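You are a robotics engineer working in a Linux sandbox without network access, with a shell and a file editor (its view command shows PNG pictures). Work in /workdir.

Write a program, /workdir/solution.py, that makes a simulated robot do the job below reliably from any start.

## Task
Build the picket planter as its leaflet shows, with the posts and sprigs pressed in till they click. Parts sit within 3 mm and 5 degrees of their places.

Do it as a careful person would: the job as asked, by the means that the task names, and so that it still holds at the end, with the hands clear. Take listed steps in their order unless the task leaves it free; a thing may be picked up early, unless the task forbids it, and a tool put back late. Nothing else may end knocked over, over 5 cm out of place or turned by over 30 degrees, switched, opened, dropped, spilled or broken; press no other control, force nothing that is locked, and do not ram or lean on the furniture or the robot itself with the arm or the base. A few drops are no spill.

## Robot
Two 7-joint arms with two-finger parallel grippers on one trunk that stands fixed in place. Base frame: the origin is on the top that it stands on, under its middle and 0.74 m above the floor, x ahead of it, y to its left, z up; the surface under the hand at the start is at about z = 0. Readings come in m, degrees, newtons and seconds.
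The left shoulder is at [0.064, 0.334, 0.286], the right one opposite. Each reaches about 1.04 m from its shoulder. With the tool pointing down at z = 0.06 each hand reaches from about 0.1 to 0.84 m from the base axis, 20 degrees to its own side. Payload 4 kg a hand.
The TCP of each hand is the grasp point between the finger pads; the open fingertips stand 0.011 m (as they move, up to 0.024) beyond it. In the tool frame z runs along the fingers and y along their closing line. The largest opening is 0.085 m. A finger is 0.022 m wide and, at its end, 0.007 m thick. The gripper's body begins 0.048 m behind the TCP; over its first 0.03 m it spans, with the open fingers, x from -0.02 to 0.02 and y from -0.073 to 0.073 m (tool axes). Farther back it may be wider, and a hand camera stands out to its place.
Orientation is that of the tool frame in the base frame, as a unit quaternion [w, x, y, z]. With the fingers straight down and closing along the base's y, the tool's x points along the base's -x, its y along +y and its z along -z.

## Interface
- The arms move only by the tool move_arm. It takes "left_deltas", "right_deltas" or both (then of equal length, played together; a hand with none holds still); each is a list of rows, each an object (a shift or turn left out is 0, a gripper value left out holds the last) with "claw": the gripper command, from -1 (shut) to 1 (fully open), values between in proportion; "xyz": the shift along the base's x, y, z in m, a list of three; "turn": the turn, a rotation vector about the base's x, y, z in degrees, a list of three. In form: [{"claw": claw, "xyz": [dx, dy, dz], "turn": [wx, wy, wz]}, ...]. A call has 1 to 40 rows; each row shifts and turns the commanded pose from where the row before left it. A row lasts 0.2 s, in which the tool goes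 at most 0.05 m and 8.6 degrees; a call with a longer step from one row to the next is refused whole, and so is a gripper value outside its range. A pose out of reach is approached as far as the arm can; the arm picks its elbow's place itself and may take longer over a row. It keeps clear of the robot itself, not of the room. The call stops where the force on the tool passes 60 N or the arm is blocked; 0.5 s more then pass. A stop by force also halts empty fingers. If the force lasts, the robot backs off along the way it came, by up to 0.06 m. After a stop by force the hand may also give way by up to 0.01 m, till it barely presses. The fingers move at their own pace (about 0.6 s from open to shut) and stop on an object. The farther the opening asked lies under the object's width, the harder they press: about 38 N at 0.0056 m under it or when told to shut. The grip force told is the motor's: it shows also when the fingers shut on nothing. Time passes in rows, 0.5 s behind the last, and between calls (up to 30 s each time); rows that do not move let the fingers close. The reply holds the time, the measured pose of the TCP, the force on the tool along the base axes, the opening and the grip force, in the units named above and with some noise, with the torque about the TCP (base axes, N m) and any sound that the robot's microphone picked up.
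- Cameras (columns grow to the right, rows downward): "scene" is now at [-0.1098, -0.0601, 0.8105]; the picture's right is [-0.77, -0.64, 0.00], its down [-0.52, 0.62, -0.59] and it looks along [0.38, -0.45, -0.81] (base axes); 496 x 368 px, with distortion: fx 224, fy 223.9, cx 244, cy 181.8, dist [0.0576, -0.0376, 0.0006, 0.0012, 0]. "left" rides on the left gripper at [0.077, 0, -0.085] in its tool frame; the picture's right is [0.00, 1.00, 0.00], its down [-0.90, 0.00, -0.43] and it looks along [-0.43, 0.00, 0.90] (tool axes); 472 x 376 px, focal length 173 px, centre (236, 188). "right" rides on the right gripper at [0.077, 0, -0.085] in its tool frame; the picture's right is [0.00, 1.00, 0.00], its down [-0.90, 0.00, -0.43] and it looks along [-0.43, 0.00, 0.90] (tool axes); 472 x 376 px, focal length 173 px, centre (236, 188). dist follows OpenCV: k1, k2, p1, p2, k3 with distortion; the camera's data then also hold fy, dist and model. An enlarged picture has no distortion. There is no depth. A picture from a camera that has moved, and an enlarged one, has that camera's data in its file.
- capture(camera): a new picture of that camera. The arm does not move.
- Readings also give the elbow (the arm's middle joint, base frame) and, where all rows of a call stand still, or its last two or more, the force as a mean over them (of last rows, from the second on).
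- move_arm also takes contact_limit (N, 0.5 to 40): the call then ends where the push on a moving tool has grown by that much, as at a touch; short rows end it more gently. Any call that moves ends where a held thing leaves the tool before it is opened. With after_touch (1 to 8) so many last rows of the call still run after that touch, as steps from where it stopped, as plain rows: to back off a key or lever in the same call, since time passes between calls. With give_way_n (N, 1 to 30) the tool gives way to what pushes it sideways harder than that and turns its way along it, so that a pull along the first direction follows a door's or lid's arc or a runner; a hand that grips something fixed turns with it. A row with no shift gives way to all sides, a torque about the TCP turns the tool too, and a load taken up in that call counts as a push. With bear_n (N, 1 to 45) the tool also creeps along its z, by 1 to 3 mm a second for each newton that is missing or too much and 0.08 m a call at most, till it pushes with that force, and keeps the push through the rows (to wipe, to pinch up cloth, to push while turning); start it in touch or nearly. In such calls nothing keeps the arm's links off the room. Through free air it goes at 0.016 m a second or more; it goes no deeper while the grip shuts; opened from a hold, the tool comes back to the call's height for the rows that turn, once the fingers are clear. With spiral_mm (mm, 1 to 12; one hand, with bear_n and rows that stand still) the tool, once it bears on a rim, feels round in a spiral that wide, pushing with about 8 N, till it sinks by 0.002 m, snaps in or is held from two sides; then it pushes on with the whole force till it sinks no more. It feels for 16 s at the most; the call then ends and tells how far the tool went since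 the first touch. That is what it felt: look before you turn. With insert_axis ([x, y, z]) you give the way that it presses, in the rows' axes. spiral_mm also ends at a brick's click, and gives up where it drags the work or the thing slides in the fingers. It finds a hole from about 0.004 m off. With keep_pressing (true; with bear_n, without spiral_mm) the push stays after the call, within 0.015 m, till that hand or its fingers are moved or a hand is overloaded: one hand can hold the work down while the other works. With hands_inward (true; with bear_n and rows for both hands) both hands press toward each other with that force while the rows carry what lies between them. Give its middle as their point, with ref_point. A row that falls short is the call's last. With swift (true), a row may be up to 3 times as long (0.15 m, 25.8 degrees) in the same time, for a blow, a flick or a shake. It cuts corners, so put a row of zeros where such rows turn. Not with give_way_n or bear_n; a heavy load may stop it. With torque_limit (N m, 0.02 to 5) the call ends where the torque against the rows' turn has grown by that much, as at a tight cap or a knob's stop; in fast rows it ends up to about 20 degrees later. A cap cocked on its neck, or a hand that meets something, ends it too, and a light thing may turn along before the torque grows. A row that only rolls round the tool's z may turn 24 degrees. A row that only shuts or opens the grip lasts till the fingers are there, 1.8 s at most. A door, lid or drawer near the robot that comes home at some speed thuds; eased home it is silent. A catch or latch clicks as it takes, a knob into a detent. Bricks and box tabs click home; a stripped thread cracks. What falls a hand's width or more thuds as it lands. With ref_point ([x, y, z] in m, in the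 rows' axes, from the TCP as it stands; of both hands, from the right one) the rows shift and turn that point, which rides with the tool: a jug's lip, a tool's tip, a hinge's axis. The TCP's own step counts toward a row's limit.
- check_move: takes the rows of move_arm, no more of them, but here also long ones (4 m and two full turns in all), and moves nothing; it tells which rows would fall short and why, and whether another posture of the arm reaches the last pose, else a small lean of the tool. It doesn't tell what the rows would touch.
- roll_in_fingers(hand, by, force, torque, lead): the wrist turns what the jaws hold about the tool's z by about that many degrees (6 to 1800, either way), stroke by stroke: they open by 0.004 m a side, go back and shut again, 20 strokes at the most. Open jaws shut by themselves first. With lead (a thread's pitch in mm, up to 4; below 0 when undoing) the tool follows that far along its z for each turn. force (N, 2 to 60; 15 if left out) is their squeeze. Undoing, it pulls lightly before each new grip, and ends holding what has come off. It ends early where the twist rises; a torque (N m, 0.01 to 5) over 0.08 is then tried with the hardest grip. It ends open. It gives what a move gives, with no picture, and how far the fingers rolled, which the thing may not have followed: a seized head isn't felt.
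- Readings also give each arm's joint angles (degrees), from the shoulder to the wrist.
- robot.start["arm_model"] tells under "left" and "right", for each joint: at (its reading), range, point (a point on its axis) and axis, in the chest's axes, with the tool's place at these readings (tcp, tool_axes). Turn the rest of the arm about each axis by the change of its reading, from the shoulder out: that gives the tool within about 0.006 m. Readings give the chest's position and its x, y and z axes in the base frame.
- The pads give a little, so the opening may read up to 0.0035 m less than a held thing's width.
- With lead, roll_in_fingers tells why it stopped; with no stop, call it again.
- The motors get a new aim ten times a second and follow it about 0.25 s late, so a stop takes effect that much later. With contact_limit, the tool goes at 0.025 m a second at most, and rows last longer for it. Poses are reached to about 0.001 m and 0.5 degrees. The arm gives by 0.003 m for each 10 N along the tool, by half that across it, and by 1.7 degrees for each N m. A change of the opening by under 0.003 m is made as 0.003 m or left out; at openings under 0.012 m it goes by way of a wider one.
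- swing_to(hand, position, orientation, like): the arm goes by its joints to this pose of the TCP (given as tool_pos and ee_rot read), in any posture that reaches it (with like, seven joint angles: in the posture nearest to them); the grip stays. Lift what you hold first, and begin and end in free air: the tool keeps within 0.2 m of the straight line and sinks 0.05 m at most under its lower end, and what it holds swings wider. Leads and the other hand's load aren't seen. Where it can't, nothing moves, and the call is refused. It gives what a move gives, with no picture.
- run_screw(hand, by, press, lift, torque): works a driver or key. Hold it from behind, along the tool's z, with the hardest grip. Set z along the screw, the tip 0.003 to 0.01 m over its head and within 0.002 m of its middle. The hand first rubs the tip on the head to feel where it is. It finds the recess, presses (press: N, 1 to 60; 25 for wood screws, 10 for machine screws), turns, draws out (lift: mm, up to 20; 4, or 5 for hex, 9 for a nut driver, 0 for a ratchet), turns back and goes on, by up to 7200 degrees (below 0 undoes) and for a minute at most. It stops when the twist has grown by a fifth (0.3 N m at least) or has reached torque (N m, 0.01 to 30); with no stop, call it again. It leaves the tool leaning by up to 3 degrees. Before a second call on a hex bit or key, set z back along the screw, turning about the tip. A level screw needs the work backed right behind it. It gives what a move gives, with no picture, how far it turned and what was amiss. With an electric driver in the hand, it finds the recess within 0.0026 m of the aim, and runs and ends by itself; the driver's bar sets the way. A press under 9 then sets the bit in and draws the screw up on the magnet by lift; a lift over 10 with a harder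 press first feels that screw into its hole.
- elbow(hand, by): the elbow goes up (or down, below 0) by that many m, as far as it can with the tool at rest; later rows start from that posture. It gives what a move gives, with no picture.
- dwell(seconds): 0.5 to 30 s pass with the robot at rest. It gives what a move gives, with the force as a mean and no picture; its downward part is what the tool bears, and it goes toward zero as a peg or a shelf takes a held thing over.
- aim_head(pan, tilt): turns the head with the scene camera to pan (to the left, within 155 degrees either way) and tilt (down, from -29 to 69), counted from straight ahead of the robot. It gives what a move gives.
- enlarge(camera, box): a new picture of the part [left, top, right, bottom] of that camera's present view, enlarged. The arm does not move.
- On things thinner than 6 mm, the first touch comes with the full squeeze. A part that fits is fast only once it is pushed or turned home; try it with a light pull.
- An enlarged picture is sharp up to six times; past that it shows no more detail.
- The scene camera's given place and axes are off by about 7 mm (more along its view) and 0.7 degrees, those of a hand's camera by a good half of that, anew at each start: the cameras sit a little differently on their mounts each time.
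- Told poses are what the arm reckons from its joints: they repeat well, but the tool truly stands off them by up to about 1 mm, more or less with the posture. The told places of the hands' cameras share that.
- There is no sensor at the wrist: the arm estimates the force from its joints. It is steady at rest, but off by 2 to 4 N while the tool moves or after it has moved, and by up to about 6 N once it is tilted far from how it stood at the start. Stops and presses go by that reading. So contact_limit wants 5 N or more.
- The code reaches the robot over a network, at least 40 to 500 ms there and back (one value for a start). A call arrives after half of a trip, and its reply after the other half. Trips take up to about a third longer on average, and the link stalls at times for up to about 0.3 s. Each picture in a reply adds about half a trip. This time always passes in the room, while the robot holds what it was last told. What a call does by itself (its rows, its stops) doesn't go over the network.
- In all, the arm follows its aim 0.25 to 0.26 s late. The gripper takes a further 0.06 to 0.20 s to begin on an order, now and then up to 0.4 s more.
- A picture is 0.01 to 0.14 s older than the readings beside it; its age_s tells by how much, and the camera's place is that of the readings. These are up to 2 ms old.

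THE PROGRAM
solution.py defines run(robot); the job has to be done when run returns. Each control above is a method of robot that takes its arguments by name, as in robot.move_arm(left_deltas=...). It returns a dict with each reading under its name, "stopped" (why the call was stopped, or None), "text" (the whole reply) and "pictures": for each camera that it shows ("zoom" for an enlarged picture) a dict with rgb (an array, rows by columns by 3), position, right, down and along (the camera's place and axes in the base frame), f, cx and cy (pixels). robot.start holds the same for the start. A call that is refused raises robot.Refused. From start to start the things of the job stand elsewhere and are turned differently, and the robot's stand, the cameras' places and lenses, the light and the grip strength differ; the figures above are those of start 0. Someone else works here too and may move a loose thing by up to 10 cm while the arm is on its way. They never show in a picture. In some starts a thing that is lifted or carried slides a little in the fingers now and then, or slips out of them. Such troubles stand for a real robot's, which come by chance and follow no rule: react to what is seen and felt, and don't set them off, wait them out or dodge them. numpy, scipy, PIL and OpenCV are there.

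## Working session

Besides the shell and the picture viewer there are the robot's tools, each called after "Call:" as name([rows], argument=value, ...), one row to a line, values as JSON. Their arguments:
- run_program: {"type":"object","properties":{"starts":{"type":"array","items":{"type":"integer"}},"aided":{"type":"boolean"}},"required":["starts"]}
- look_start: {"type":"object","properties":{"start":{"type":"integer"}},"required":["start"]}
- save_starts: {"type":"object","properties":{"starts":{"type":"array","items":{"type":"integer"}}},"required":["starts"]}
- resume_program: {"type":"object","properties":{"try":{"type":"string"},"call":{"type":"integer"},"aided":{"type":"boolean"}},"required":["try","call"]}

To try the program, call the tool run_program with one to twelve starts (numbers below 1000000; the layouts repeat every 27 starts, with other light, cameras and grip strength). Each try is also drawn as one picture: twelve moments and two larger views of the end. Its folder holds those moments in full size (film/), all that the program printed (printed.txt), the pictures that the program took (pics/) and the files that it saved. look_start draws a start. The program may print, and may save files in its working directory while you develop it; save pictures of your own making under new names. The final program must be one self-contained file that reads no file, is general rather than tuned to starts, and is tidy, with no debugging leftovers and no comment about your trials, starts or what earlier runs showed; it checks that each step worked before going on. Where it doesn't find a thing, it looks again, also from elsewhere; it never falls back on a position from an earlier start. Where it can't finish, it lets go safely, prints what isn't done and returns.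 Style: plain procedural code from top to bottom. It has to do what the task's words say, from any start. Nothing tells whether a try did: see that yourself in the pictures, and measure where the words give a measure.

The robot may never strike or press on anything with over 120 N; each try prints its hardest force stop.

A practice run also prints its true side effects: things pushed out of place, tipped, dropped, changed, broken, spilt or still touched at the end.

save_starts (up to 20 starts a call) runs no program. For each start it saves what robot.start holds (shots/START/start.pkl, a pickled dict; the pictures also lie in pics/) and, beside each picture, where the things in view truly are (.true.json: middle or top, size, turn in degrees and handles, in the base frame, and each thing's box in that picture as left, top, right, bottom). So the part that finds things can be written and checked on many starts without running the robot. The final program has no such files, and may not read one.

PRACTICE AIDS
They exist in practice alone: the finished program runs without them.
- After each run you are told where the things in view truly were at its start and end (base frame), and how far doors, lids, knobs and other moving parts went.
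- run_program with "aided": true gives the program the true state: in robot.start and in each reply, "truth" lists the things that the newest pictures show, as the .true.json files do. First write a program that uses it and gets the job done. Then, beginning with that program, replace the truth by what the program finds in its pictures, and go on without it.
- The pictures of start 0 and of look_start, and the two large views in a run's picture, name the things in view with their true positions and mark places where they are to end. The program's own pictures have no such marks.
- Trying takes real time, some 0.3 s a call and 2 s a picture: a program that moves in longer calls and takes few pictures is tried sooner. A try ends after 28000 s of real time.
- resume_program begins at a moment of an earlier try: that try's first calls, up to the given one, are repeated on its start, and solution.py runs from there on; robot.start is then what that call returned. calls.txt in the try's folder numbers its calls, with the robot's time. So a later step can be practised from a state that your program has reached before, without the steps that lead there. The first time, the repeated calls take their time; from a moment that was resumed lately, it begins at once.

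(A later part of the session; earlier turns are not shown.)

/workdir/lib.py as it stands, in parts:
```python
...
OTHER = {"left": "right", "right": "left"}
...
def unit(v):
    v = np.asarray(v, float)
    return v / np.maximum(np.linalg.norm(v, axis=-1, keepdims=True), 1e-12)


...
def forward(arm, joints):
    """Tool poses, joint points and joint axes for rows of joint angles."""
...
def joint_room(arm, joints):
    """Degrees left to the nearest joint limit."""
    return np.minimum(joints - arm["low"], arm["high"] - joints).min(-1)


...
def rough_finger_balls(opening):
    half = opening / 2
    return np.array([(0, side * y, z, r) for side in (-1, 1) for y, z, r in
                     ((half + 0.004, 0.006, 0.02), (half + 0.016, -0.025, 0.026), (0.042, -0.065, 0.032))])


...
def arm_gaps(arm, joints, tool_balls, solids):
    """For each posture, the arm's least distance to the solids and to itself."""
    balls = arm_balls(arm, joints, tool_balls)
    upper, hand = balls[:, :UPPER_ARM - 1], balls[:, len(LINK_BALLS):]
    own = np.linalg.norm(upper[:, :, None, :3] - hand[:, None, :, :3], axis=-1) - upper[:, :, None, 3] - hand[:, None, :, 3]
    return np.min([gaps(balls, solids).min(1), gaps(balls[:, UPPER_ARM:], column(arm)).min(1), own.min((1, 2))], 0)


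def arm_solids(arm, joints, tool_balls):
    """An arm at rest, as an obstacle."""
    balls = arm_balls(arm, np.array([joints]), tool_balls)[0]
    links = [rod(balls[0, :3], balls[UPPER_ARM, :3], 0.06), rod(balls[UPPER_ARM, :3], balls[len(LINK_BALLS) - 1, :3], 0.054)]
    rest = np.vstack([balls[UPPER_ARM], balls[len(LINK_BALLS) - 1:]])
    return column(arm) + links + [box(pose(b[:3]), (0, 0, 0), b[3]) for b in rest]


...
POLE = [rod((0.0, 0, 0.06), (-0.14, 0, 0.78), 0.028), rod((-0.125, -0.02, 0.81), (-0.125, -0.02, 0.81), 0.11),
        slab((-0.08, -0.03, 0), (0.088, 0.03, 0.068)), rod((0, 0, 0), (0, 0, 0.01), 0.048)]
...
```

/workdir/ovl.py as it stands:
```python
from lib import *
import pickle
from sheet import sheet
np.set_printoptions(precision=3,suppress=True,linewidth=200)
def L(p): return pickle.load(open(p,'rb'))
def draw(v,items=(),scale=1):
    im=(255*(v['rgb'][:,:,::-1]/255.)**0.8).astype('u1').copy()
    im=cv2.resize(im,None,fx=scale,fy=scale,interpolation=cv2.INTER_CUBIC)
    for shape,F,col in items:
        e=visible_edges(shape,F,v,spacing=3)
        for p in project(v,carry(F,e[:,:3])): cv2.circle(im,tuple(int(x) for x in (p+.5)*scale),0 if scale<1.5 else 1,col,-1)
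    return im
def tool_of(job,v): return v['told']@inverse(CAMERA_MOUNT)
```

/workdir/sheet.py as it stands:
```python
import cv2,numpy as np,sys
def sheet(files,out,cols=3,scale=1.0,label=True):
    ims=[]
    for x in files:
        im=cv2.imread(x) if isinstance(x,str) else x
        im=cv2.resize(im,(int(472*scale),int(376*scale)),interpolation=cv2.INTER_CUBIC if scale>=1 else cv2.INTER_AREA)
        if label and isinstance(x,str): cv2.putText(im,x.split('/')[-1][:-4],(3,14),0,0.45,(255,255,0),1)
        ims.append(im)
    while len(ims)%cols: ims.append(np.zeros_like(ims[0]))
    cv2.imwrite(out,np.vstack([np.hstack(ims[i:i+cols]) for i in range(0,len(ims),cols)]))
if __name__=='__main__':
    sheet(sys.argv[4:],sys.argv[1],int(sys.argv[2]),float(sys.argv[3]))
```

Call:
run_program(starts=[1,2], aided=true)

```text
start 1: the program ran to its end; ended at 888 s after 330 calls; force stops 0; side effects: none; picture: runs/025_start1/film.png
truly, at the start (base frame, m): planter base middle [0.23, -0.48, 0.026], turned -90.0 degrees; fence panel middle [0.205, -0.291, 0.053], turned -85.0 degrees; fence panel middle [0.255, -0.286, 0.053], turned -85.0 degrees; fence panel middle [0.305, -0.282, 0.053], turned -85.0 degrees; fence panel middle [0.354, -0.277, 0.053], turned -85.0 degrees; corner post middle [0.145, -0.233, 0.058], turned -85.0 degrees; corner post middle [0.148, -0.275, 0.058], turned -85.0 degrees; corner post middle [0.152, -0.316, 0.058], turned -85.0 degrees; corner post middle [0.156, -0.358, 0.058], turned -85.0 degrees; tall mandarin sprig middle [0.021, -0.715, 0.017], turned -143.0 degrees; blossom sprig middle [0.475, -0.63, 0.018], turned 35.0 degrees; blossom sprig middle [0.265, -0.625, 0.089], turned 90.0 degrees; short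 mandarin sprig middle [0.452, -0.438, 0.025], turned -9.0 degrees; short mandarin sprig middle [0.371, -0.521, 0.023], turned -4.0 degrees; short mandarin sprig middle [0.363, -0.79, 0.025], turned -95.0 degrees; short mandarin sprig middle [-0.018, -0.504, 0.025], turned 176.0 degrees
truly, at the end (base frame, m): planter base middle [0.23, -0.48, 0.026], turned -90.0 degrees; fence panel middle [0.205, -0.291, 0.053], turned -85.0 degrees; fence panel middle [0.255, -0.286, 0.053], turned -85.0 degrees; fence panel middle [0.305, -0.282, 0.053], turned -85.0 degrees; fence panel middle [0.354, -0.277, 0.053], turned -85.0 degrees; corner post middle [0.145, -0.233, 0.058], turned -85.0 degrees; corner post middle [0.148, -0.275, 0.058], turned -85.0 degrees; corner post middle [0.152, -0.316, 0.058], turned -85.0 degrees; corner post middle [0.156, -0.358, 0.058], turned -85.0 degrees; blossom sprig middle [0.475, -0.63, 0.018], turned 35.0 degrees; blossom sprig middle [0.265, -0.625, 0.089], turned 90.0 degrees; short mandarin sprig middle [0.452, -0.438, 0.025], turned -9.0 degrees; short mandarin sprig middle [0.371, -0.521, 0.023], turned -4.0 degrees; short mandarin sprig middle [0.363, -0.79, 0.025], turned -95.0 degrees; short mandarin sprig middle [-0.018, -0.504, 0.025], turned 176.0 degrees
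69.]
   #143 OFF left [-106.  -15.  -45.  124.  154.   42. -158.] [-114.  -36.  -44.  111.  125.   11. -133.] [-67. -18. -30. 111. 109.  45. -99.]
   #150 OFF left [-52. -36.  11. 141. 105. 100. -25.] [  0. -68.  21. 129. 102. 106. -28.] [-28. -56.  33. 130.  96.  69. -34.]
   #169 OFF left [   1.    4.   37.   75.   61. -113.  -38.] [-24. -37.   8.  63.  95. -63. -48.] [ 78. -25. -26.  63.  80.  58.  54.]
   #170 OFF left [ 78. -25. -26.  63.  80.  58.  54.] [ 94. -63. -27.  69. 105.  86.  70.] [118. -40. -70.  68. 162. 116.  98.]
   #172 swing_to REFUSED it found no way there; nothing moved [109. -19. -77.  67. 163. 112.  65.] [103.  -6. -80.  90. 171.  99.  55.]
   #177 swing_to REFUSED it found no way there; nothing moved [ 82. -43.  -5.  53. 109. 109. 148.] [ 93. -63. -49.  13. 109.  69. 168.]
   #178 swing_to REFUSED it found no way there; nothing moved [ 82. -43.  -5.  53. 109. 109. 148.] [103. -61.  -1.  55. 164.  79. 135.]
   #195 swing_to REFUSED it found no way there; nothing moved [114. -53.  24.  12.  83. 113. 136.] [126. -67.  -0.  18.  80. 113. 168.]
   #199 swing_to REFUSED it found no way there; nothing moved [ 68. -17. -20.   7. 116. 112. 108.] [ 96. -35. -48.   9. 120. 113. 123.]
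   #205 OFF left [ 62. -55.  39.  36.  66.  89. 107.] [ 62. -70.  35.  32.  55.  90. 110.] [-108.   46.    4.   31.  -85.  100.  142.]
   #232 OFF left [-100.   -9. -109.   98.    1.   35.  159.] [-133.    0. -105.  106.  -20.   56.  171.] [-105.   18.  -97.  106.   10.   53.  140.]
   #235 swing_to REFUSED it found no way there; nothing moved [-103.   15. -124.  116.   17.   66.  124.] [-147.  -48. -105.   94.   62.   78.   92.]
   #240 OFF left [-110.   51. -161.  114.   50.   84.  140.] [-140.   71. -171.  119.   65.   71.  136.] [-136.  -20.   -1.  118.  106. -111.   97.]
   #259 swing_to REFUSED it found no way there; nothing moved [-69.  21. 109. 141.  92.  91.  85.] [-82.  54. 110. 133. 116. 110. 140.]
   #274 OFF left [-115.    6.   77.   64.  117.   50.   47.] [-128.   35.   86.   49.  139.   48.   59.] [-134.   28.   60.   49.  152.   54.   71.]
   #298 swing_to REFUSED it found no way there; nothing moved [-48.   3. 107.  72.  19.  38.  71.] [-45.  49. 106.  56.  60.  60. 128.]
   #310 OFF left [-37.   4. 165.  76. -69.  -1.  -2.] [ 14.  -5. 171.  91. -24.  29. -64.] [ -1.  -6. 154.  91. -19.  28. -67.]
   #329 swing_to REFUSED it found no way there; nothing moved [ -32.   -3.   44.  114.  -38.    7. -154.] [ -24.  -41.   12.  112.  -74.   10. -103.]

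start 2: the program ran to its end; ended at 697 s after 330 calls; force stops 0; side effects: none; picture: runs/025_start2/film.png
truly, at the start (base frame, m): planter base middle [0.228, -0.511, 0.026], turned -87.0 degrees; fence panel middle [0.262, -0.3, 0.053], turned -96.0 degrees; fence panel middle [0.312, -0.305, 0.053], turned -96.0 degrees; fence panel middle [0.362, -0.31, 0.053], turned -96.0 degrees; fence panel middle [0.411, -0.316, 0.053], turned -96.0 degrees; corner post middle [0.214, -0.232, 0.058], turned -96.0 degrees; corner post middle [0.209, -0.274, 0.058], turned -96.0 degrees; corner post middle [0.205, -0.316, 0.058], turned -96.0 degrees; corner post middle [0.201, -0.357, 0.058], turned -96.0 degrees; tall mandarin sprig middle [0.416, -0.798, 0.017], turned -60.0 degrees; blossom sprig middle [0.435, -0.479, 0.018], turned 109.0 degrees; blossom sprig middle [0.157, -0.833, 0.017], turned -78.0 degrees; short mandarin sprig middle [0.128, -0.76, 0.027], turned -87.0 degrees; short mandarin sprig middle [0.302, -0.724, 0.051], turned 118.0 degrees; short mandarin sprig middle [0.57, -0.773, 0.025], turned -5.0 degrees; short mandarin sprig middle [0.152, -0.67, 0.023], turned -36.0 degrees
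truly, at the end (base frame, m): planter base middle [0.228, -0.511, 0.026], turned -87.0 degrees; fence panel middle [0.262, -0.3, 0.053], turned -96.0 degrees; fence panel middle [0.312, -0.305, 0.053], turned -96.0 degrees; fence panel middle [0.362, -0.31, 0.053], turned -96.0 degrees; fence panel middle [0.411, -0.316, 0.053], turned -96.0 degrees; corner post middle [0.214, -0.232, 0.058], turned -96.0 degrees; corner post middle [0.209, -0.274, 0.058], turned -96.0 degrees; corner post middle [0.205, -0.316, 0.058], turned -96.0 degrees; corner post middle [0.201, -0.357, 0.058], turned -96.0 degrees; blossom sprig middle [0.435, -0.479, 0.018], turned 109.0 degrees; blossom sprig middle [0.157, -0.833, 0.017], turned -78.0 degrees; short mandarin sprig middle [0.128, -0.76, 0.027], turned -87.0 degrees; short mandarin sprig middle [0.57, -0.773, 0.025], turned -5.0 degrees; short mandarin sprig middle [0.152, -0.67, 0.023], turned -36.0 degrees
158.]
   #113 swing_to REFUSED it found no way there; nothing moved [   9.    9.  149.  138. -110.  -98. -129.] [  12.   71.  135.  141.  -79.  -90. -147.]
   #118 swing_to REFUSED it found no way there; nothing moved [  11.   12.  102.   86. -128. -101. -170.] [  -6.   27.   79.   90. -113. -113. -171.]
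   #158 swing_to REFUSED it found no way there; nothing moved [ -56.   41.  136.  118. -146.  -69. -133.] [ -52.   75.  171.   93. -158. -113. -171.]
   #165 OFF right [ -82.   66.  120.  141. -126.  -18. -138.] [ -94.   75.  121.  141. -126.  -27. -143.] [ -84.   37.   91.  141. -106.  -75. -175.]
   #172 OFF right [ -49.   22.   92.  141.  -83.  -18. -172.] [ -59.   50.  106.  141.  -90.  -35. -145.] [ -57.   26.   86.  141.  -90.  -67. -147.]
   #173 OFF right [ -57.   26.   86.  141.  -90.  -67. -147.] [ -82.   54.  129.   89. -101.  -66. -152.] [ -67.   32.  106.   89.  -75.  -99. -152.]
   #203 OFF right [  -3.   17.  117.   40. -165.  -61. -171.] [   2.   23.  159.   16. -171.  -45. -171.] [   7.   21.  145.   15. -150.  -46. -174.]
   #204 OFF right [   7.   21.  145.   15. -150.  -46. -174.] [  18.    3.  142.    6. -171.  -75. -171.] [  27.    2.  131.    6. -152.  -75. -172.]
   #216 swing_to REFUSED it found no way there; nothing moved [ -19.  -47.  150.   18.  -73. -114. -128.] [ -15.  -50.  149.   25.  -56. -108. -132.]
   #218 swing_to REFUSED it found no way there; nothing moved [  -8.  -38.  164.   30.  -66. -115. -152.] [ -13.  -69.  171.   36.  -26.  -52. -144.]
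   #263 swing_to REFUSED it found no way there; nothing moved [ 31.  20.  90.  18.  34. -63.  78.] [ 60.  20.  89.  55.  22. -47.  73.]
   #277 swing_to REFUSED it found no way there; nothing moved [ -85.   18.   15.    5.  -52. -112.   60.] [ -86.   34.   59.    6.  -62. -113.   45.]
   #285 swing_to REFUSED it found no way there; nothing moved [  48.  -14.   39.   15.    2. -113.   98.] [ 47. -39.  36.  41.  24. -89. 120.]
   #291 swing_to REFUSED it found no way there; nothing moved [ 30. -40.  17.   6.  31. -91. 122.] [  35.  -56.   51.    8.   62. -113.  133.]
   #293 OFF right [ -8. -40.  15.  44. -51. -94. 171.] [ -13.  -59.   11.   62.  -26. -102.  171.] [-45. -44.  53.  63. -82. -70. 149.]
   #297 OFF right [ -50.  -66.   46.   69. -116.  -44.  140.] [-45. -49.  55.  93. -80. -72. 146.] [-55. -38.  65.  94. -92. -54. 144.]
   #317 swing_to REFUSED it found no way there; nothing moved [-124.  -22.   -7.   93.    9. -113.   84.] [-106.  -24.   19.  112.   11.  -90.   89.]
```

```bash
cd /workdir && cat > /tmp/t1.py <<'EOF'
import sys; sys.path.insert(0,'/workdir')
from ovl import *
np.set_printoptions(precision=0)
job=L('runs/024_start2/job_30.pkl')
rows=[]
for s in (1,2):
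    for e in L(f'runs/025_start{s}/swings.pkl'):
        arm=job['arms'][e['hand']]; a,b=e['start'],e['like']
        Ta,Tb=forward(arm,np.array([a,b]))[0]
        line=np.linspace(a,b,21); P=forward(arm,line)
        dev=-1 if e['end'] is None else np.abs(e['end']-b).max()
        el=-1 if e['end'] is None else np.linalg.norm(np.diff(forward(arm,np.array([b,e['end']]))[1][:,3],axis=0))
        selfgap=arm_gaps(arm,line,rough_finger_balls(.085),POLE+arm_solids(job['arms'][OTHER[e['hand']]],e['other'],rough_finger_balls(.085))).min()
        rows.append((dev,el,e['n'],s,a,b,e['end'],selfgap,Tb[:3,3],P[1][-1,3],e.get('dt'),e.get('text')))
print(len(rows),'refused',sum(r[0]<0 for r in rows), np.percentile([r[0] for r in rows if r[0]>=0],[25,50,75,90,95]))
for r in rows:
    if r[0]<0 or r[0]>9: print('%4.0f el %.3f #%d'%r[:3],r[4],r[5],r[6],'gap %.3f'%r[7],r[8]*100,r[9]*100)
print(rows[5][-1])
EOF
python3 /tmp/t1.py
```

```text
660 refused 24 [ 1.  2.  5.  8. 11.]
  44 el 0.225 #11 [  5. -20.  -8. 138.  23.   7. 146.] [ -2. -50. -11. 129.  39.  11. 113.] [ 40. -44. -10. 129.  82.  50.  72.] gap 0.050 [36. 29. 62.] [-26.  32.  56.]
  75 el 0.391 #17 [-31. -45.  15. 136.  80.  36. 101.] [-43. -66.  -3. 129. 113.  12. 104.] [ 21. -50. -24. 128. 103.  88. 133.] gap 0.050 [15. 46. 76.] [-22.   7.  46.]
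  59 el 0.330 #26 [ 70. -70.  42. 113.  86.  89. 119.] [ 44. -60.  19.  98.  93.  97. 111.] [-12. -35.  40.  99.  36.  38. 140.] gap 0.050 [14. 78. 63.] [-20.  59.  50.]
 148 el 0.600 #40 [-22. -37.   5. 132.  46.  17.  64.] [ 17. -73.  -2. 128.  91.  41.  34.] [-108.  -31.   30.  129.   79. -107.   16.] gap 0.050 [16. 49. 73.] [-32.  45.  41.]
  11 el 0.004 #42 [ -99.  -32.   29.  127.   67. -104.   19.] [-134.   -3.  -26.  105.   48.  -24.  -45.] [-123.   -3.  -16.  105.   46.  -23.  -43.] gap 0.050 [-2. 91. 66.] [ 7. 31. 71.]
  16 el 0.004 #60 [-44.  73.  64.  41. -19.   8. -67.] [-47.  79.  78.  34.  -0.   2. -81.] [-47.  79.  80.  34. -16.   3. -67.] gap 0.050 [ 44. 125.  38.] [34. 64. 36.]
  10 el 0.005 #63 [-70.  65.  77.  25.  18.  10. -99.] [-98.  55. 121.   6.  19. -18. -97.] [-98.  54. 111.   5.  27. -17. -96.] gap 0.050 [ -7. 120.  84.] [-0. 67. 52.]
  -1 el -1.000 #73 [-136.   32.   59.   14.  -13.  113. -171.] [ -94.   51.   98.    6.   10.   84. -171.] None gap 0.050 [-32.  82.  81.] [ 2. 66. 55.]
  12 el 0.007 #78 [-118.   20.   53.    5.  -17.  106. -166.] [-113.   -2.   64.    6.  -20.   93. -171.] [-120.   -3.   52.    8.  -16.   92. -171.] gap 0.050 [-25.  44.  98.] [ 6. 32. 71.]
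 144 el 0.097 #88 [-163.   -4.   59.   28.  -60.   30. -123.] [-171.   28.   68.   29.  -53.  -22. -107.] [-27. -25. 144.  28. -11. -33. -75.] gap 0.050 [-45.  15. 114.] [-14.  35.  65.]
  12 el 0.005 #140 [-123.   22.  -19.   68.  170.   62. -165.] [-149.   -1.  -66.   93.  171.   41. -171.] [-137.   -1.  -55.   93.  170.   42. -169.] gap 0.050 [12. 87. 88.] [ 7. 31. 71.]
  10 el 0.041 #141 [-137.   -1.  -55.   93.  170.   42. -169.] [-131.  -23.  -54.  111.  171.   46. -166.] [-122.  -19.  -51.  111.  167.   47. -156.] gap 0.050 [29. 73. 83.] [16. 20. 67.]
   9 el 0.030 #142 [-122.  -19.  -51.  111.  167.   47. -156.] [-115.  -18.  -50.  124.  159.   40. -165.] [-106.  -15.  -45.  124.  154.   42. -158.] gap 0.050 [28. 76. 67.] [11. 20. 68.]
  47 el 0.197 #143 [-106.  -15.  -45.  124.  154.   42. -158.] [-114.  -36.  -44.  111.  125.   11. -133.] [-67. -18. -30. 111. 109.  45. -99.] gap 0.050 [31. 69. 74.] [16. 10. 63.]
  37 el 0.201 #150 [-52. -36.  11. 141. 105. 100. -25.] [  0. -68.  21. 129. 102. 106. -28.] [-28. -56.  33. 130.  96.  69. -34.] gap 0.041 [-20.  68.  50.] [-33.  34.  44.]
 121 el 0.344 #169 [   1.    4.   37.   75.   61. -113.  -38.] [-24. -37.   8.  63.  95. -63. -48.] [ 78. -25. -26.  63.  80.  58.  54.] gap 0.050 [ 14.  13. 104.] [-17.  23.  62.]
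  57 el 0.216 #170 [ 78. -25. -26.  63.  80.  58.  54.] [ 94. -63. -27.  69. 105.  86.  70.] [118. -40. -70.  68. 162. 116.  98.] gap 0.050 [22. 69. 91.] [ 9. 70. 48.]
  -1 el -1.000 #172 [109. -19. -77.  67. 163. 112.  65.] [103.  -6. -80.  90. 171.  99.  55.] None gap 0.050 [-18.  38. 101.] [ 8. 38. 70.]
  -1 el -1.000 #177 [ 82. -43.  -5.  53. 109. 109. 148.] [ 93. -63. -49.  13. 109.  69. 168.] None gap 0.050 [ 28. 100.  85.] [ 9. 71. 47.]
  -1 el -1.000 #178 [ 82. -43.  -5.  53. 109. 109. 148.] [103. -61.  -1.  55. 164.  79. 135.] None gap 0.050 [30. 99. 83.] [15. 69. 49.]
  -1 el -1.000 #195 [114. -53.  24.  12.  83. 113. 136.] [126. -67.  -0.  18.  80. 113. 168.] None gap 0.050 [58. 57. 62.] [29. 64. 45.]
  11 el 0.008 #197 [ 92. -57.  10.  14.  88. 112. 146.] [ 85. -32. -25.  12. 121. 113.  96.] [ 83. -32. -15.  10. 110. 112.  96.] gap 0.050 [30. 69. 83.] [ 5. 56. 64.]
   9 el 0.007 #198 [ 83. -32. -15.  10. 110. 112.  96.] [ 70. -17. -27.   9. 125. 113. 107.] [ 68. -17. -20.   7. 116. 112. 108.] gap 0.050 [24. 61. 89.] [ 2. 45. 69.]
  -1 el -1.000 #199 [ 68. -17. -20.   7. 116. 112. 108.] [ 96. -35. -48.   9. 120. 113. 123.] None gap 0.050 [34. 58. 86.] [ 9. 57. 63.]
 170 el 0.184 #205 [ 62. -55.  39.  36.  66.  89. 107.] [ 62. -70.  35.  32.  55.  90. 110.] [-108.   46.    4.   31.  -85.  100.  142.] gap 0.050 [17. 97. 60.] [-12.  68.  43.]
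  31 el 0.135 #232 [-100.   -9. -109.   98.    1.   35.  159.] [-133.    0. -105.  106.  -20.   56.  171.] [-105.   18.  -97.  106.   10.   53.  140.] gap 0.050 [45. 43. 34.] [ 5. 32. 71.]
  -1 el -1.000 #235 [-103.   15. -124.  116.   17.   66.  124.] [-147.  -48. -105.   94.   62.   78.   92.] None gap 0.050 [35. 63. 56.] [32. 15. 56.]
 181 el 0.599 #240 [-110.   51. -161.  114.   50.   84.  140.] [-140.   71. -171.  119.   65.   71.  136.] [-136.  -20.   -1.  118.  106. -111.   97.] gap 0.050 [23. 56. 57.] [-26.  57.  42.]
  -1 el -1.000 #259 [-69.  21. 109. 141.  92.  91.  85.] [-82.  54. 110. 133. 116. 110. 140.] None gap 0.050 [-7. 47. 76.] [10. 67. 53.]
  26 el 0.060 #274 [-115.    6.   77.   64.  117.   50.   47.] [-128.   35.   86.   49.  139.   48.   59.] [-134.   28.   60.   49.  152.   54.   71.] gap 0.050 [-44.  47. 108.] [-10.  52.  63.]
  -1 el -1.000 #298 [-48.   3. 107.  72.  19.  38.  71.] [-45.  49. 106.  56.  60.  60. 128.] None gap 0.050 [-7. 76. 91.] [28. 57. 55.]
  17 el 0.012 #310 [-37.   4. 165.  76. -69.  -1.  -2.] [ 14.  -5. 171.  91. -24.  29. -64.] [ -1.  -6. 154.  91. -19.  28. -67.] gap 0.050 [-47.  64.  51.] [ 3. 36. 70.]
  -1 el -1.000 #329 [ -32.   -3.   44.  114.  -38.    7. -154.] [ -24.  -41.   12.  112.  -74.   10. -103.] None gap 0.050 [32. 52. 79.] [-19.  23.  61.]
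  -1 el -1.000 #5 [   2.  -37.    9.   66.    0.   80. -129.] [  10.  -57.   25.  107.  -33.   45. -159.] None gap 0.050 [ 25. -38.  73.] [-29. -40.  52.]
  17 el 0.071 #10 [  -2.   -4.   46.  114.  -51.    8. -164.] [  -6.  -34.   41.   78.  -44.   53. -171.] [ -21.  -27.   44.   78.  -61.   64. -162.] gap 0.050 [ 27. -57.  86.] [-17. -31.  64.]
  -1 el -1.000 #21 [ -16.  -21.   64.   37.  -77.   82. -126.] [ -11.  -37.   66.   44.  -78.   76. -122.] None gap 0.050 [ -5. -49. 106.] [-19. -29.  62.]
  10 el 0.005 #23 [ -13.  -31.   71.   22.  -68.   76. -119.] [ -30.   -4.   77.    6. -107.   70.  -93.] [ -36.   -4.   67.    8. -104.   70.  -92.] gap 0.050 [ 29. -35. 115.] [  3. -33.  71.]
  10 el 0.011 #28 [-20. -46. 108.   6. -78.  28. -33.] [ -9. -45. 111.  22. -95.   3. -68.] [ -9. -46. 102.  22. -90.   1. -64.] gap 0.050 [-71. -45.  96.] [-23. -30.  59.]
  -1 el -1.000 #42 [ -41.    8.  123.   97. -145.  -63.  -64.] [ -64.   12.  103.  109.  -98. -113.  -27.] None gap 0.050 [-15. -18.  66.] [  9. -42.  70.]
  11 el 0.003 #58 [ -37.   -2.   81.   10. -155.   -8. -122.] [ -39.    2.   62.    6. -153.  -11. -129.] [ -30.    2.   73.    6. -156.  -11. -128.] gap 0.050 [  4. -47. 131.] [  7. -35.  71.]
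  12 el 0.009 #62 [  19.  -12.   84.   31. -160.   -5. -157.] [  12.  -37.   86.    6. -171.  -86. -154.] [  14.  -37.   75.    3. -159.  -87. -154.] gap 0.050 [-30. -77.  86.] [-18. -39.  63.]
  10 el 0.003 #64 [   4.  -29.   58.    5. -164. -101. -171.] [ -10.  -29.   82.    6. -171.  -89. -160.] [ -10.  -30.   72.    7. -161.  -89. -161.] gap 0.050 [-33. -62.  91.] [-14. -31.  66.]
   9 el 0.009 #65 [ -10.  -30.   72.    7. -161.  -89. -161.] [  -5.  -30.   83.   19. -165.  -87. -171.] [  -4.  -31.   74.   19. -156.  -88. -173.] gap 0.050 [-31. -71.  83.] [-14. -32.  65.]
  -1 el -1.000 #86 [ -12.    4.   45.   87. -129. -113. -153.] [ -24.   27.   56.  127.  -77.  -93. -171.] None gap 0.050 [ -4. -73.  59.] [ 24. -42.  66.]
  14 el 0.004 #87 [ -12.    4.   45.   87. -129. -113. -153.] [  -6.    1.  131.   86. -135.  -76. -110.] [ -20.    2.  118.   86. -136.  -75. -110.] gap 0.050 [-37. -47.  53.] [  7. -35.  71.]
  45 el 0.211 #99 [  -4.   30.  134.   76. -110.  -86. -106.] [ -23.   51.  171.  103. -171.  -48.  -88.] [  16.   42.  164.  103. -126.  -68. -130.] gap 0.050 [-17. -30.  70.] [ 35. -48.  55.]
  12 el 0.077 #111 [  51.   49.  128.  141. -127.  -82. -149.] [  40.   59.  144.  120. -121.  -66. -151.] [  50.   52.  140.  120. -115.  -79. -158.] gap 0.050 [ -4. -42.  65.] [ 35. -11.  50.]
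  -1 el -1.000 #113 [   9.    9.  149.  138. -110.  -98. -129.] [  12.   71.  135.  141.  -79.  -90. -147.] None gap 0.050 [ 13. -29.  71.] [ 45. -26.  42.]
  -1 el -1.000 #118 [  11.   12.  102.   86. -128. -101. -170.] [  -6.   27.   79.   90. -113. -113. -171.] None gap 0.050 [ -1. -58.  66.] [ 26. -36.  66.]
  -1 el -1.000 #158 [ -56.   41.  136.  118. -146.  -69. -133.] [ -52.   75.  171.   93. -158. -113. -171.] None gap 0.050 [ 16. -37.  51.] [ 30. -66.  39.]
  48 el 0.278 #165 [ -82.   66.  120.  141. -126.  -18. -138.] [ -94.   75.  121.  141. -126.  -27. -143.] [ -84.   37.   91.  141. -106.  -75. -175.] gap 0.050 [-15. -17.  50.] [  2. -74.  39.]
  32 el 0.173 #172 [ -49.   22.   92.  141.  -83.  -18. -172.] [ -59.   50.  106.  141.  -90.  -35. -145.] [ -57.   26.   86.  141.  -90.  -67. -147.] gap 0.050 [-30. -34.  47.] [ 22. -62.  55.]
  33 el 0.176 #173 [ -57.   26.   86.  141.  -90.  -67. -147.] [ -82.   54.  129.   89. -101.  -66. -152.] [ -67.   32.  106.   89.  -75.  -99. -152.] gap 0.050 [-13. -38.  90.] [  9. -67.  53.]
  20 el 0.016 #203 [  -3.   17.  117.   40. -165.  -61. -171.] [   2.   23.  159.   16. -171.  -45. -171.] [   7.   21.  145.   15. -150.  -46. -174.] gap 0.050 [  9. -45. 122.] [ 22. -34.  67.]
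  19 el 0.006 #204 [   7.   21.  145.   15. -150.  -46. -174.] [  18.    3.  142.    6. -171.  -75. -171.] [  27.    2.  131.    6. -152.  -75. -172.] gap 0.050 [-11. -58. 108.] [  9. -34.  71.]
   9 el 0.010 #207 [  37.  -20.  119.    8. -126.  -95. -172.] [  26.  -30.  171.    6. -113. -109. -125.] [  24.  -29.  162.    9. -106. -109. -128.] gap 0.050 [-45. -34.  73.] [-12. -44.  65.]
  10 el 0.007 #211 [  -1.  -55.  144.    4. -109.  -90. -131.] [ -18.  -71.  170.    6. -130.  -95. -122.] [ -18.  -72.  160.    4. -120.  -96. -121.] gap 0.050 [-59.   6.  26.] [-32. -22.  43.]
  -1 el -1.000 #216 [ -19.  -47.  150.   18.  -73. -114. -128.] [ -15.  -50.  149.   25.  -56. -108. -132.] None gap 0.050 [-44.   3.  67.] [-26. -26.  56.]
  -1 el -1.000 #218 [  -8.  -38.  164.   30.  -66. -115. -152.] [ -13.  -69.  171.   36.  -26.  -52. -144.] None gap 0.050 [-84.  -6.  51.] [-33. -26.  44.]
  10 el 0.003 #242 [  49.   31.  -34.    8.  -68.  -18. -108.] [  30.   28.   -6.    6.  -52.  -32. -130.] [  29.   28.  -16.    7.  -43.  -33. -130.] gap 0.050 [ 52. -22. 118.] [ 24. -23.  66.]
  10 el 0.004 #249 [  67.   14.   -2.   33.   49.  -29. -147.] [  67.   36.   -1.    6.   77.  -58. -137.] [  68.   36.    8.    7.   68.  -59. -137.] gap 0.039 [  3.  25. 102.] [ 16. -10.  62.]
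  -1 el -1.000 #263 [ 31.  20.  90.  18.  34. -63.  78.] [ 60.  20.  89.  55.  22. -47.  73.] None gap 0.050 [ 54. -13. 109.] [ 15. -20.  68.]
  -1 el -1.000 #277 [ -85.   18.   15.    5.  -52. -112.   60.] [ -86.   34.   59.    6.  -62. -113.   45.] None gap 0.050 [  3. -46.  95.] [  7. -57.  63.]
  -1 el -1.000 #285 [  48.  -14.   39.   15.    2. -113.   98.] [ 47. -39.  36.  41.  24. -89. 120.] None gap 0.050 [-34. -60.  99.] [-11. -52.  62.]
  -1 el -1.000 #291 [ 30. -40.  17.   6.  31. -91. 122.] [  35.  -56.   51.    8.   62. -113.  133.] None gap 0.050 [-44. -39.  76.] [-22. -53.  53.]
  55 el 0.207 #293 [ -8. -40.  15.  44. -51. -94. 171.] [ -13.  -59.   11.   62.  -26. -102.  171.] [-45. -44.  53.  63. -82. -70. 149.] gap 0.050 [-58. -34.  75.] [-29. -26.  51.]
  12 el 0.041 #296 [-42. -58.  46.  55. -94. -56. 151.] [ -45.  -70.   38.   69. -105.  -52.  136.] [ -50.  -66.   46.   69. -116.  -44.  140.] gap 0.050 [-59. -38.  71.] [-22.  -6.  44.]
  18 el 0.097 #297 [ -50.  -66.   46.   69. -116.  -44.  140.] [-45. -49.  55.  93. -80. -72. 146.] [-55. -38.  65.  94. -92. -54. 144.] gap 0.022 [-54. -46.  58.] [-17. -11.  56.]
  -1 el -1.000 #317 [-124.  -22.   -7.   93.    9. -113.   84.] [-106.  -24.   19.  112.   11.  -90.   89.] None gap 0.050 [ -5. -44.  99.] [ 10. -17.  67.]
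time: 14.8
left_tool_pos: [0.3249, 0.1585, 0.4249]
left_ee_rot: [0.226, -0.07, 0.966, -0.106]
left_contact_force: [-1.5, 1.0, 1.9]
left_moment: [0.01, -0.14, 0.02]
left_opening: 0.0851
left_grasp_force: 0.0
left_joint angles: [20.5, -20.2, -12.6, 106.8, 1.8, 64.8, 137.9]
left_elbow: [-0.076, 0.387, 
```

```bash
cd /workdir && cat > /tmp/t1.py <<'EOF'
import sys; sys.path.insert(0,'/workdir')
from ovl import *
job=L('runs/024_start2/job_30.pkl')
F=[];Yv=[]
for s in (1,2):
    for e in L(f'runs/025_start{s}/swings.pkl'):
        arm=job['arms'][e['hand']]; a,b=e['start'],e['like']; sg=1 if e['hand']=='left' else -1
        T,P,A=forward(arm,b[None]); T=T[0];P=P[0]
        el=-1 if e['end'] is None else np.linalg.norm(np.diff(forward(arm,np.array([b,e['end']]))[1][:,3],axis=0))
        S,E,W=P[1],P[3],P[5]; u=unit(W-S); off=unit((E-S)-((E-S)@u)*u)
        up=unit(Z-u[2]*u)
        F.append([*(E-S)*[1,sg,1],*(W-S)*[1,sg,1],*(T[:3,3]-S)*[1,sg,1],off[2],off@up,E[2]-W[2],E[2]-T[2,3],np.hypot(*(W-S)[:2]),u[2],T[2,2],joint_room(arm,b),b[3],abs(b[5]),abs(b[1])])
        Yv.append(2 if el<0 else 1 if el>0.028 else 0)
F=np.array(F);Yv=np.array(Yv)
names='Ex Ey Ez Wx Wy Wz Tx Ty Tz offz offup Ez-Wz Ez-Tz Wr uz toolz room q4 q6 q2'.split()
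for k,n in enumerate(names):
    print('%6s'%n,*[np.percentile(F[Yv==c,k],[0,10,50,90,100]).round(2) for c in (0,1,2)])
import cv2
im=np.full((900,1500,3),255,'u1')
pairs=[('offup','uz'),('offz','Ez-Wz'),('Ez-Tz','Ez'),('Wr','Wz'),('room','q4'),('Ex','Ey')]
for i,(a,b) in enumerate(pairs):
    x,y=F[:,names.index(a)],F[:,names.index(b)]; ox,oy=500*(i%3),450*(i//3)
    cv2.putText(im,'%s [%.2f %.2f] / %s [%.2f %.2f]'%(a,x.min(),x.max(),b,y.min(),y.max()),(ox+10,oy+15),0,.5,(0,0,0))
    for c,col in ((0,(180,180,180)),(1,(255,0,0)),(2,(0,0,255))):
        for xx,yy in zip(x[Yv==c],y[Yv==c]): cv2.circle(im,(int(ox+20+460*(xx-x.min())/np.ptp(x)),int(oy+430-400*(yy-y.min())/np.ptp(y))),3,col,-1)
cv2.imwrite('v/a.png',im)
EOF
python3 /tmp/t1.py
```

```text
    Ex [-0.38 -0.2  -0.02  0.15  0.35] [-0.39 -0.32 -0.1   0.21  0.3 ] [-0.38 -0.31  0.03  0.24  0.39]
    Ey [-0.36 -0.12  0.03  0.29  0.41] [-0.28 -0.23  0.03  0.34  0.41] [-0.18 -0.12  0.08  0.34  0.38]
    Ez [0.07 0.24 0.38 0.42 0.42] [0.1  0.14 0.27 0.39 0.42] [0.11 0.16 0.27 0.39 0.42]
    Wx [-0.67 -0.36 -0.1   0.21  0.44] [-0.43 -0.35 -0.1   0.2   0.27] [-0.69 -0.43 -0.01  0.31  0.46]
    Wy [-0.46 -0.06  0.15  0.39  0.69] [-0.17 -0.05  0.11  0.31  0.57] [-0.11 -0.03  0.22  0.5   0.64]
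    Wz [-0.05  0.18  0.47  0.69  0.73] [0.12 0.19 0.37 0.53 0.62] [0.08 0.18 0.41 0.59 0.62]
    Tx [-0.8  -0.53 -0.2   0.32  0.57] [-0.64 -0.51 -0.06  0.26  0.4 ] [-0.9  -0.47 -0.08  0.29  0.51]
    Ty [-0.6  -0.2   0.17  0.5   0.95] [-0.21 -0.16  0.09  0.44  0.63] [-0.36 -0.19  0.15  0.47  0.67]
    Tz [-0.03  0.1   0.43  0.87  1.03] [0.05 0.18 0.38 0.64 0.86] [0.22 0.28 0.49 0.72 0.8 ]
  offz [-0.78 -0.09  0.38  0.74  1.  ] [-0.69 -0.47 -0.04  0.55  0.68] [-0.85 -0.58  0.07  0.73  0.99]
 offup [-1.   -0.38  0.83  1.    1.  ] [-0.99 -0.96 -0.11  0.83  1.  ] [-1.   -0.88  0.22  0.95  0.99]
 Ez-Wz [-0.31 -0.29 -0.12  0.16  0.3 ] [-0.31 -0.26 -0.14  0.11  0.14] [-0.31 -0.29 -0.17  0.08  0.24]
 Ez-Tz [-0.61 -0.48 -0.07  0.24  0.42] [-0.49 -0.42 -0.14  0.1   0.37] [-0.43 -0.38 -0.23 -0.    0.07]
    Wr [0.01 0.12 0.29 0.52 0.71] [0.05 0.11 0.22 0.45 0.6 ] [0.06 0.18 0.38 0.62 0.7 ]
    uz [-0.1   0.49  0.83  0.98  1.  ] [0.25 0.54 0.83 0.97 0.99] [0.11 0.42 0.7  0.91 0.99]
 toolz [-0.99 -0.7  -0.07  0.79  1.  ] [-0.91 -0.36  0.09  0.63  0.98] [-0.58 -0.07  0.28  0.91  1.  ]
  room [ 4.    4.   11.57 42.12 71.08] [ 4.    4.   10.32 35.97 54.44] [ 4.    4.    5.74 38.75 52.6 ]
    q4 [  6.     7.51  65.89 134.63 141.  ] [ 29.19  60.81 100.45 141.   141.  ] [  6.     8.37  55.45 122.42 141.  ]
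    q6 [  0.09  13.51  65.89 111.01 113.  ] [ 10.87  21.25  58.97 102.59 113.  ] [ 10.05  48.43  89.95 113.   113.  ]
    q2 [ 0.01  3.97 24.08 54.65 79.99] [ 0.22 22.5  49.59 70.46 75.18] [ 6.31 21.42 48.83 67.95 74.93]
```

View /workdir/v/a.png

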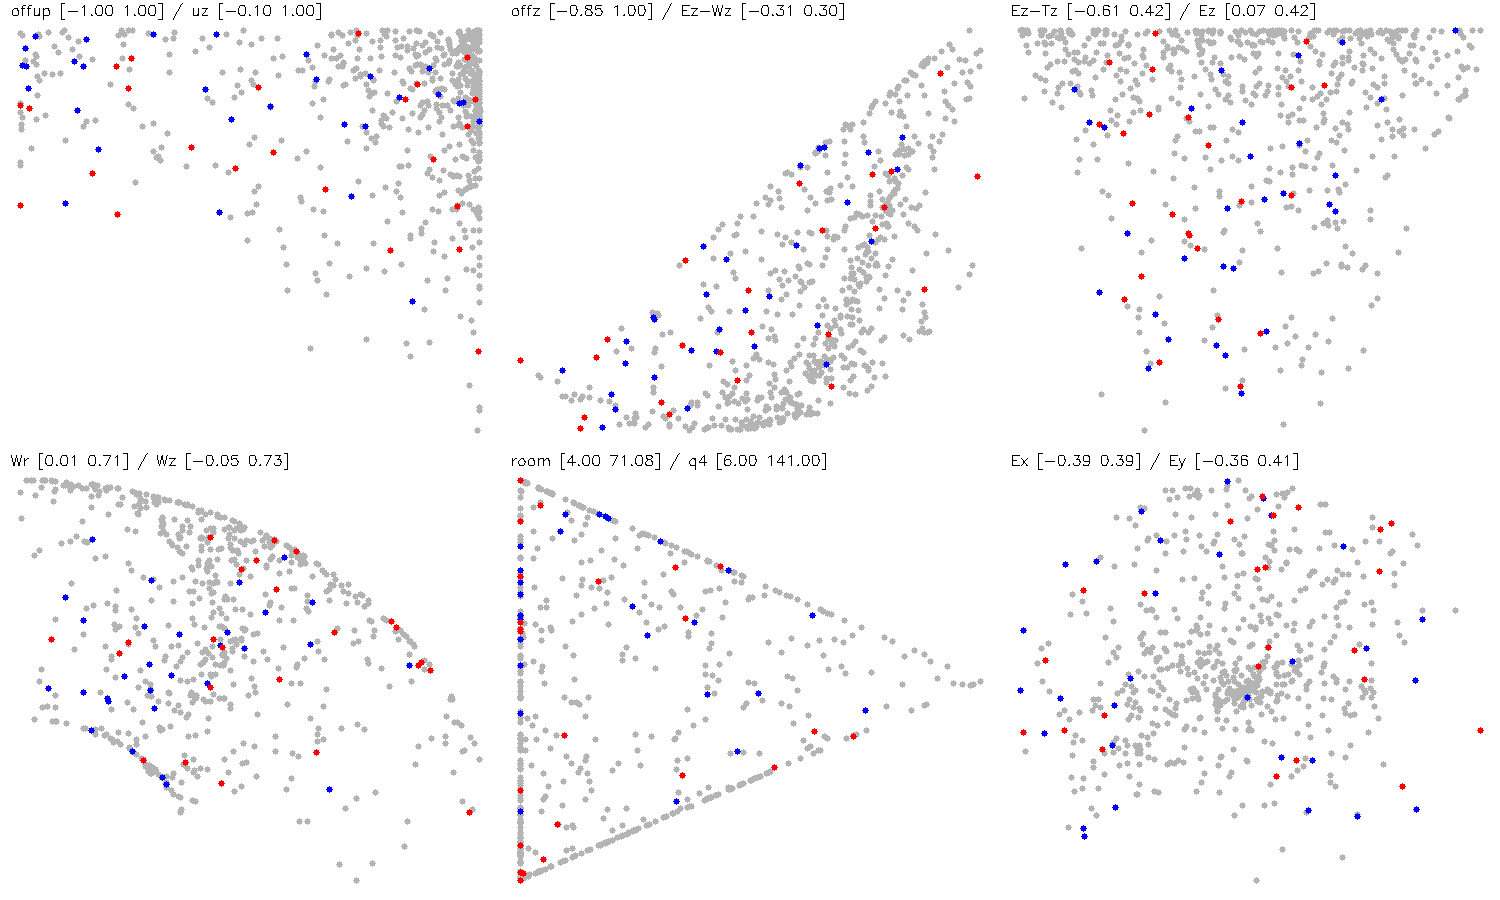

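```bash
cd /workdir && cat > /tmp/t1.py <<'EOF'
import sys; sys.path.insert(0,'/workdir')
from ovl import *
job=L('runs/024_start2/job_30.pkl')
F=[];Yv=[];N=[]
for s in (1,2):
    for e in L(f'runs/025_start{s}/swings.pkl'):
        arm=job['arms'][e['hand']]; a,b=e['start'],e['like']
        def feats(b):
            T,P,A=forward(arm,np.linspace(a,b,21)); tz=T[:,2,3]; low=min(tz[0],tz[-1]); E=P[:,3,2]; W=P[:,5,2]; G=P[:,6,2]
            return [E[0]-E.min(), low-E.min(), W[0]-W.min(), low-W.min(), min(E[0],W[0],tz[0],tz[-1])-min(E.min(),W.min()), min(E[0],low)-E.min(), min(W[0],low)-W.min(), min(W[0],W[-1])-W.min(), low-tz.min(), min(E[0],W[0],low)]
        el=-1 if e['end'] is None else np.linalg.norm(np.diff(forward(arm,np.array([b,e['end']]))[1][:,3],axis=0))
        F.append(feats(b)); N.append((s,e['n']))
        Yv.append(2 if el<0 else 1 if el>0.028 else 0)
        if Yv[-1]: print(N[-1],Yv[-1],np.array(F[-1]).round(3), '' if el<0 else np.array(feats(e['end']))[[4,5,6]].round(3))
F=np.array(F);Yv=np.array(Yv)
for k in range(F.shape[1]):
    print(k,*[np.percentile(F[Yv==c,k],[0,10,50,90,97,100]).round(3) for c in (0,1,2)])
EOF
python3 /tmp/t1.py
```

```text
(1, 11) 1 [ 0.123 -0.204  0.    -0.177 -0.177 -0.204 -0.177  0.     0.     0.354] [-0.177 -0.236 -0.177]
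(1, 17) 1 [ 0.128  0.039  0.    -0.075  0.039  0.039 -0.075  0.     0.     0.497] [-0.054 -0.054 -0.075]
(1, 26) 1 [ 0.    -0.038  0.    -0.203 -0.038 -0.038 -0.203  0.     0.     0.393] [-0.038 -0.038 -0.203]
(1, 40) 1 [ 0.213  0.088  0.006 -0.09   0.088  0.088 -0.09   0.     0.     0.499] [-0.09  -0.125 -0.09 ]
(1, 73) 2 [ 0.093  0.077  0.132 -0.118  0.077  0.077 -0.118  0.     0.     0.622] 
(1, 88) 1 [0.052 0.49  0.123 0.278 0.052 0.052 0.123 0.    0.    0.706] [0.038 0.038 0.122]
(1, 135) 1 [ 0.    -0.174  0.     0.027  0.    -0.174  0.     0.     0.     0.346] [ 0.    -0.174  0.   ]
(1, 141) 1 [0.035 0.158 0.057 0.194 0.057 0.035 0.057 0.    0.    0.692] [0.057 0.023 0.057]
(1, 142) 1 [ 0.    -0.013  0.065  0.1    0.065 -0.013  0.065  0.     0.     0.635] [ 0.065 -0.013  0.065]
(1, 143) 1 [0.065 0.045 0.    0.1   0.    0.045 0.    0.    0.    0.57 ] [ 0.    -0.014  0.   ]
(1, 150) 1 [ 0.185  0.058  0.    -0.042  0.058  0.058 -0.042  0.     0.     0.501] [-0.024 -0.024 -0.043]
(1, 169) 1 [0.084 0.246 0.    0.1   0.084 0.084 0.    0.    0.    0.705] [0.039 0.039 0.   ]
(1, 170) 1 [0.19  0.434 0.143 0.152 0.19  0.19  0.143 0.    0.    0.667] [0.061 0.061 0.145]
(1, 172) 2 [0.    0.33  0.11  0.305 0.    0.    0.11  0.    0.    0.681] 
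(1, 177) 2 [0.121 0.364 0.255 0.19  0.121 0.121 0.19  0.    0.    0.592] 
(1, 178) 2 [0.1   0.339 0.096 0.026 0.1   0.1   0.026 0.    0.    0.592] 
(1, 195) 2 [ 0.088  0.162  0.116 -0.045  0.088  0.088 -0.045  0.     0.001  0.54 ] 
(1, 199) 2 [ 0.057  0.234  0.094 -0.037  0.057  0.057 -0.037  0.     0.     0.687] 
(1, 205) 1 [ 0.102  0.17   0.146 -0.053  0.102  0.102 -0.053  0.     0.     0.533] [ 0.     0.    -0.054]
(1, 232) 1 [ 0.    -0.362  0.024 -0.28  -0.28  -0.362 -0.28   0.     0.     0.339] [-0.281 -0.349 -0.281]
(1, 235) 2 [ 0.132 -0.267  0.12  -0.187 -0.187 -0.267 -0.187  0.     0.     0.295] 
(1, 236) 1 [ 0.086 -0.313  0.    -0.306 -0.306 -0.313 -0.306  0.     0.     0.295] [-0.306 -0.327 -0.306]
(1, 240) 1 [ 0.129  0.05   0.054 -0.161  0.05   0.05  -0.161  0.     0.     0.471] [-0.075 -0.079 -0.075]
(1, 259) 2 [0.148 0.055 0.005 0.12  0.005 0.055 0.005 0.    0.    0.468] 
(1, 274) 1 [0.078 0.409 0.054 0.255 0.078 0.078 0.054 0.    0.    0.703] [0.048 0.048 0.054]
(1, 298) 2 [0.151 0.168 0.089 0.004 0.151 0.151 0.004 0.    0.    0.705] 
(1, 329) 2 [ 0.1   -0.154  0.    -0.139 -0.139 -0.154 -0.139  0.     0.     0.451] 
(2, 5) 2 [0.107 0.214 0.198 0.031 0.107 0.107 0.031 0.    0.    0.622] 
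(2, 10) 1 [ 0.069 -0.187  0.    -0.138 -0.138 -0.187 -0.138  0.     0.     0.45 ] [-0.138 -0.212 -0.138]
(2, 21) 2 [0.056 0.426 0.086 0.189 0.056 0.056 0.086 0.    0.    0.681] 
(2, 42) 2 [ 0.005 -0.221  0.075 -0.135 -0.135 -0.221 -0.135  0.     0.     0.476] 
(2, 86) 2 [ 0.048 -0.12   0.284  0.116  0.116 -0.12   0.116  0.     0.     0.538] 
(2, 93) 1 [ 0.004 -0.114  0.163 -0.137 -0.114 -0.114 -0.137  0.     0.     0.582] [-0.099 -0.099 -0.136]
(2, 99) 1 [ 0.1    0.145  0.078 -0.047  0.1    0.1   -0.047  0.     0.     0.65 ] [ 0.053  0.053 -0.046]
(2, 100) 1 [ 0.     0.094  0.    -0.05   0.     0.    -0.05   0.     0.01   0.596] [ 0.    0.   -0.05]
(2, 110) 1 [ 0.    -0.089  0.117 -0.004 -0.004 -0.089 -0.004  0.     0.     0.481] [-0.004 -0.077 -0.004]
(2, 111) 1 [ 0.059 -0.018  0.    -0.004 -0.004 -0.018 -0.004  0.     0.     0.481] [-0.004 -0.061 -0.004]
(2, 113) 2 [0.285 0.058 0.03  0.006 0.058 0.058 0.006 0.    0.    0.473] 
(2, 118) 2 [ 0.039 -0.065  0.104 -0.035 -0.035 -0.065 -0.035  0.     0.     0.591] 
(2, 158) 2 [ 0.204  0.089  0.    -0.133  0.089  0.089 -0.133  0.     0.     0.483] 
(2, 165) 1 [0.063 0.069 0.019 0.038 0.05  0.063 0.019 0.    0.    0.439] [0.019 0.    0.019]
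(2, 172) 1 [ 0.12  -0.275  0.015 -0.153 -0.153 -0.275 -0.153  0.     0.     0.279] [-0.153 -0.383 -0.153]
(2, 173) 1 [ 0.133 -0.059  0.     0.038  0.    -0.059  0.     0.     0.     0.432] [ 0.    -0.171  0.   ]
(2, 193) 1 [ 0.012 -0.2    0.138 -0.08  -0.08  -0.2   -0.08   0.     0.     0.446] [-0.08  -0.192 -0.08 ]
(2, 216) 2 [ 0.019  0.077  0.068 -0.021  0.019  0.019 -0.021  0.     0.     0.575] 
(2, 218) 2 [0.179 0.071 0.377 0.148 0.148 0.071 0.148 0.    0.    0.511] 
(2, 263) 2 [0.    0.41  0.112 0.244 0.    0.    0.112 0.    0.    0.678] 
(2, 277) 2 [0.054 0.319 0.097 0.072 0.054 0.054 0.072 0.    0.    0.686] 
(2, 285) 2 [ 0.079  0.289  0.098 -0.003  0.079  0.079 -0.003  0.     0.     0.694] 
(2, 291) 2 [0.083 0.232 0.143 0.029 0.083 0.083 0.029 0.    0.017 0.61 ] 
(2, 293) 1 [ 0.103  0.242  0.103 -0.068  0.103  0.103 -0.068  0.     0.     0.61 ] [ 0.017  0.017 -0.067]
(2, 296) 1 [0.079 0.279 0.071 0.019 0.079 0.079 0.019 0.    0.    0.514] [0.055 0.055 0.019]
(2, 297) 1 [ 0.     0.123  0.002 -0.11   0.     0.    -0.11   0.     0.     0.46 ] [ 0.     0.    -0.109]
(2, 317) 2 [0.004 0.315 0.099 0.309 0.004 0.004 0.099 0.    0.    0.676] 
0 [0.    0.    0.    0.048 0.099 0.201] [0.    0.    0.073 0.138 0.193 0.213] [0.    0.004 0.085 0.17  0.229 0.285]
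1 [-0.417 -0.272  0.017  0.448  0.525  0.608] [-0.362 -0.211  0.047  0.292  0.441  0.49 ] [-0.267 -0.144  0.165  0.357  0.415  0.426]
2 [0.    0.    0.    0.097 0.158 0.508] [0.    0.    0.017 0.139 0.148 0.163] [0.    0.013 0.099 0.238 0.313 0.377]
3 [-0.31  -0.234 -0.035  0.227  0.284  0.309] [-0.306 -0.179 -0.049  0.156  0.258  0.278] [-0.187 -0.135  0.016  0.228  0.306  0.309]
4 [-0.31  -0.191  0.     0.028  0.058  0.22 ] [-0.306 -0.156  0.02   0.1    0.114  0.19 ] [-0.187 -0.105  0.057  0.12   0.149  0.151]
5 [-0.417 -0.272  0.     0.024  0.052  0.126] [-0.362 -0.211  0.018  0.1    0.114  0.19 ] [-0.267 -0.144  0.057  0.105  0.13   0.151]
6 [-0.31  -0.234 -0.035  0.032  0.084  0.22 ] [-0.306 -0.179 -0.049  0.058  0.125  0.143] [-0.187 -0.135  0.006  0.115  0.161  0.19 ]
7 [0.   0.   0.   0.   0.   0.01] [0. 0. 0. 0. 0. 0.] [0. 0. 0. 0. 0. 0.]
8 [0.   0.   0.   0.   0.   0.02] [0.    0.    0.    0.    0.001 0.01 ] [0.    0.    0.    0.    0.006 0.017]
9 [0.23  0.337 0.576 0.702 0.706 0.707] [0.279 0.345 0.498 0.693 0.705 0.706] [0.295 0.47  0.592 0.687 0.698 0.705]
```

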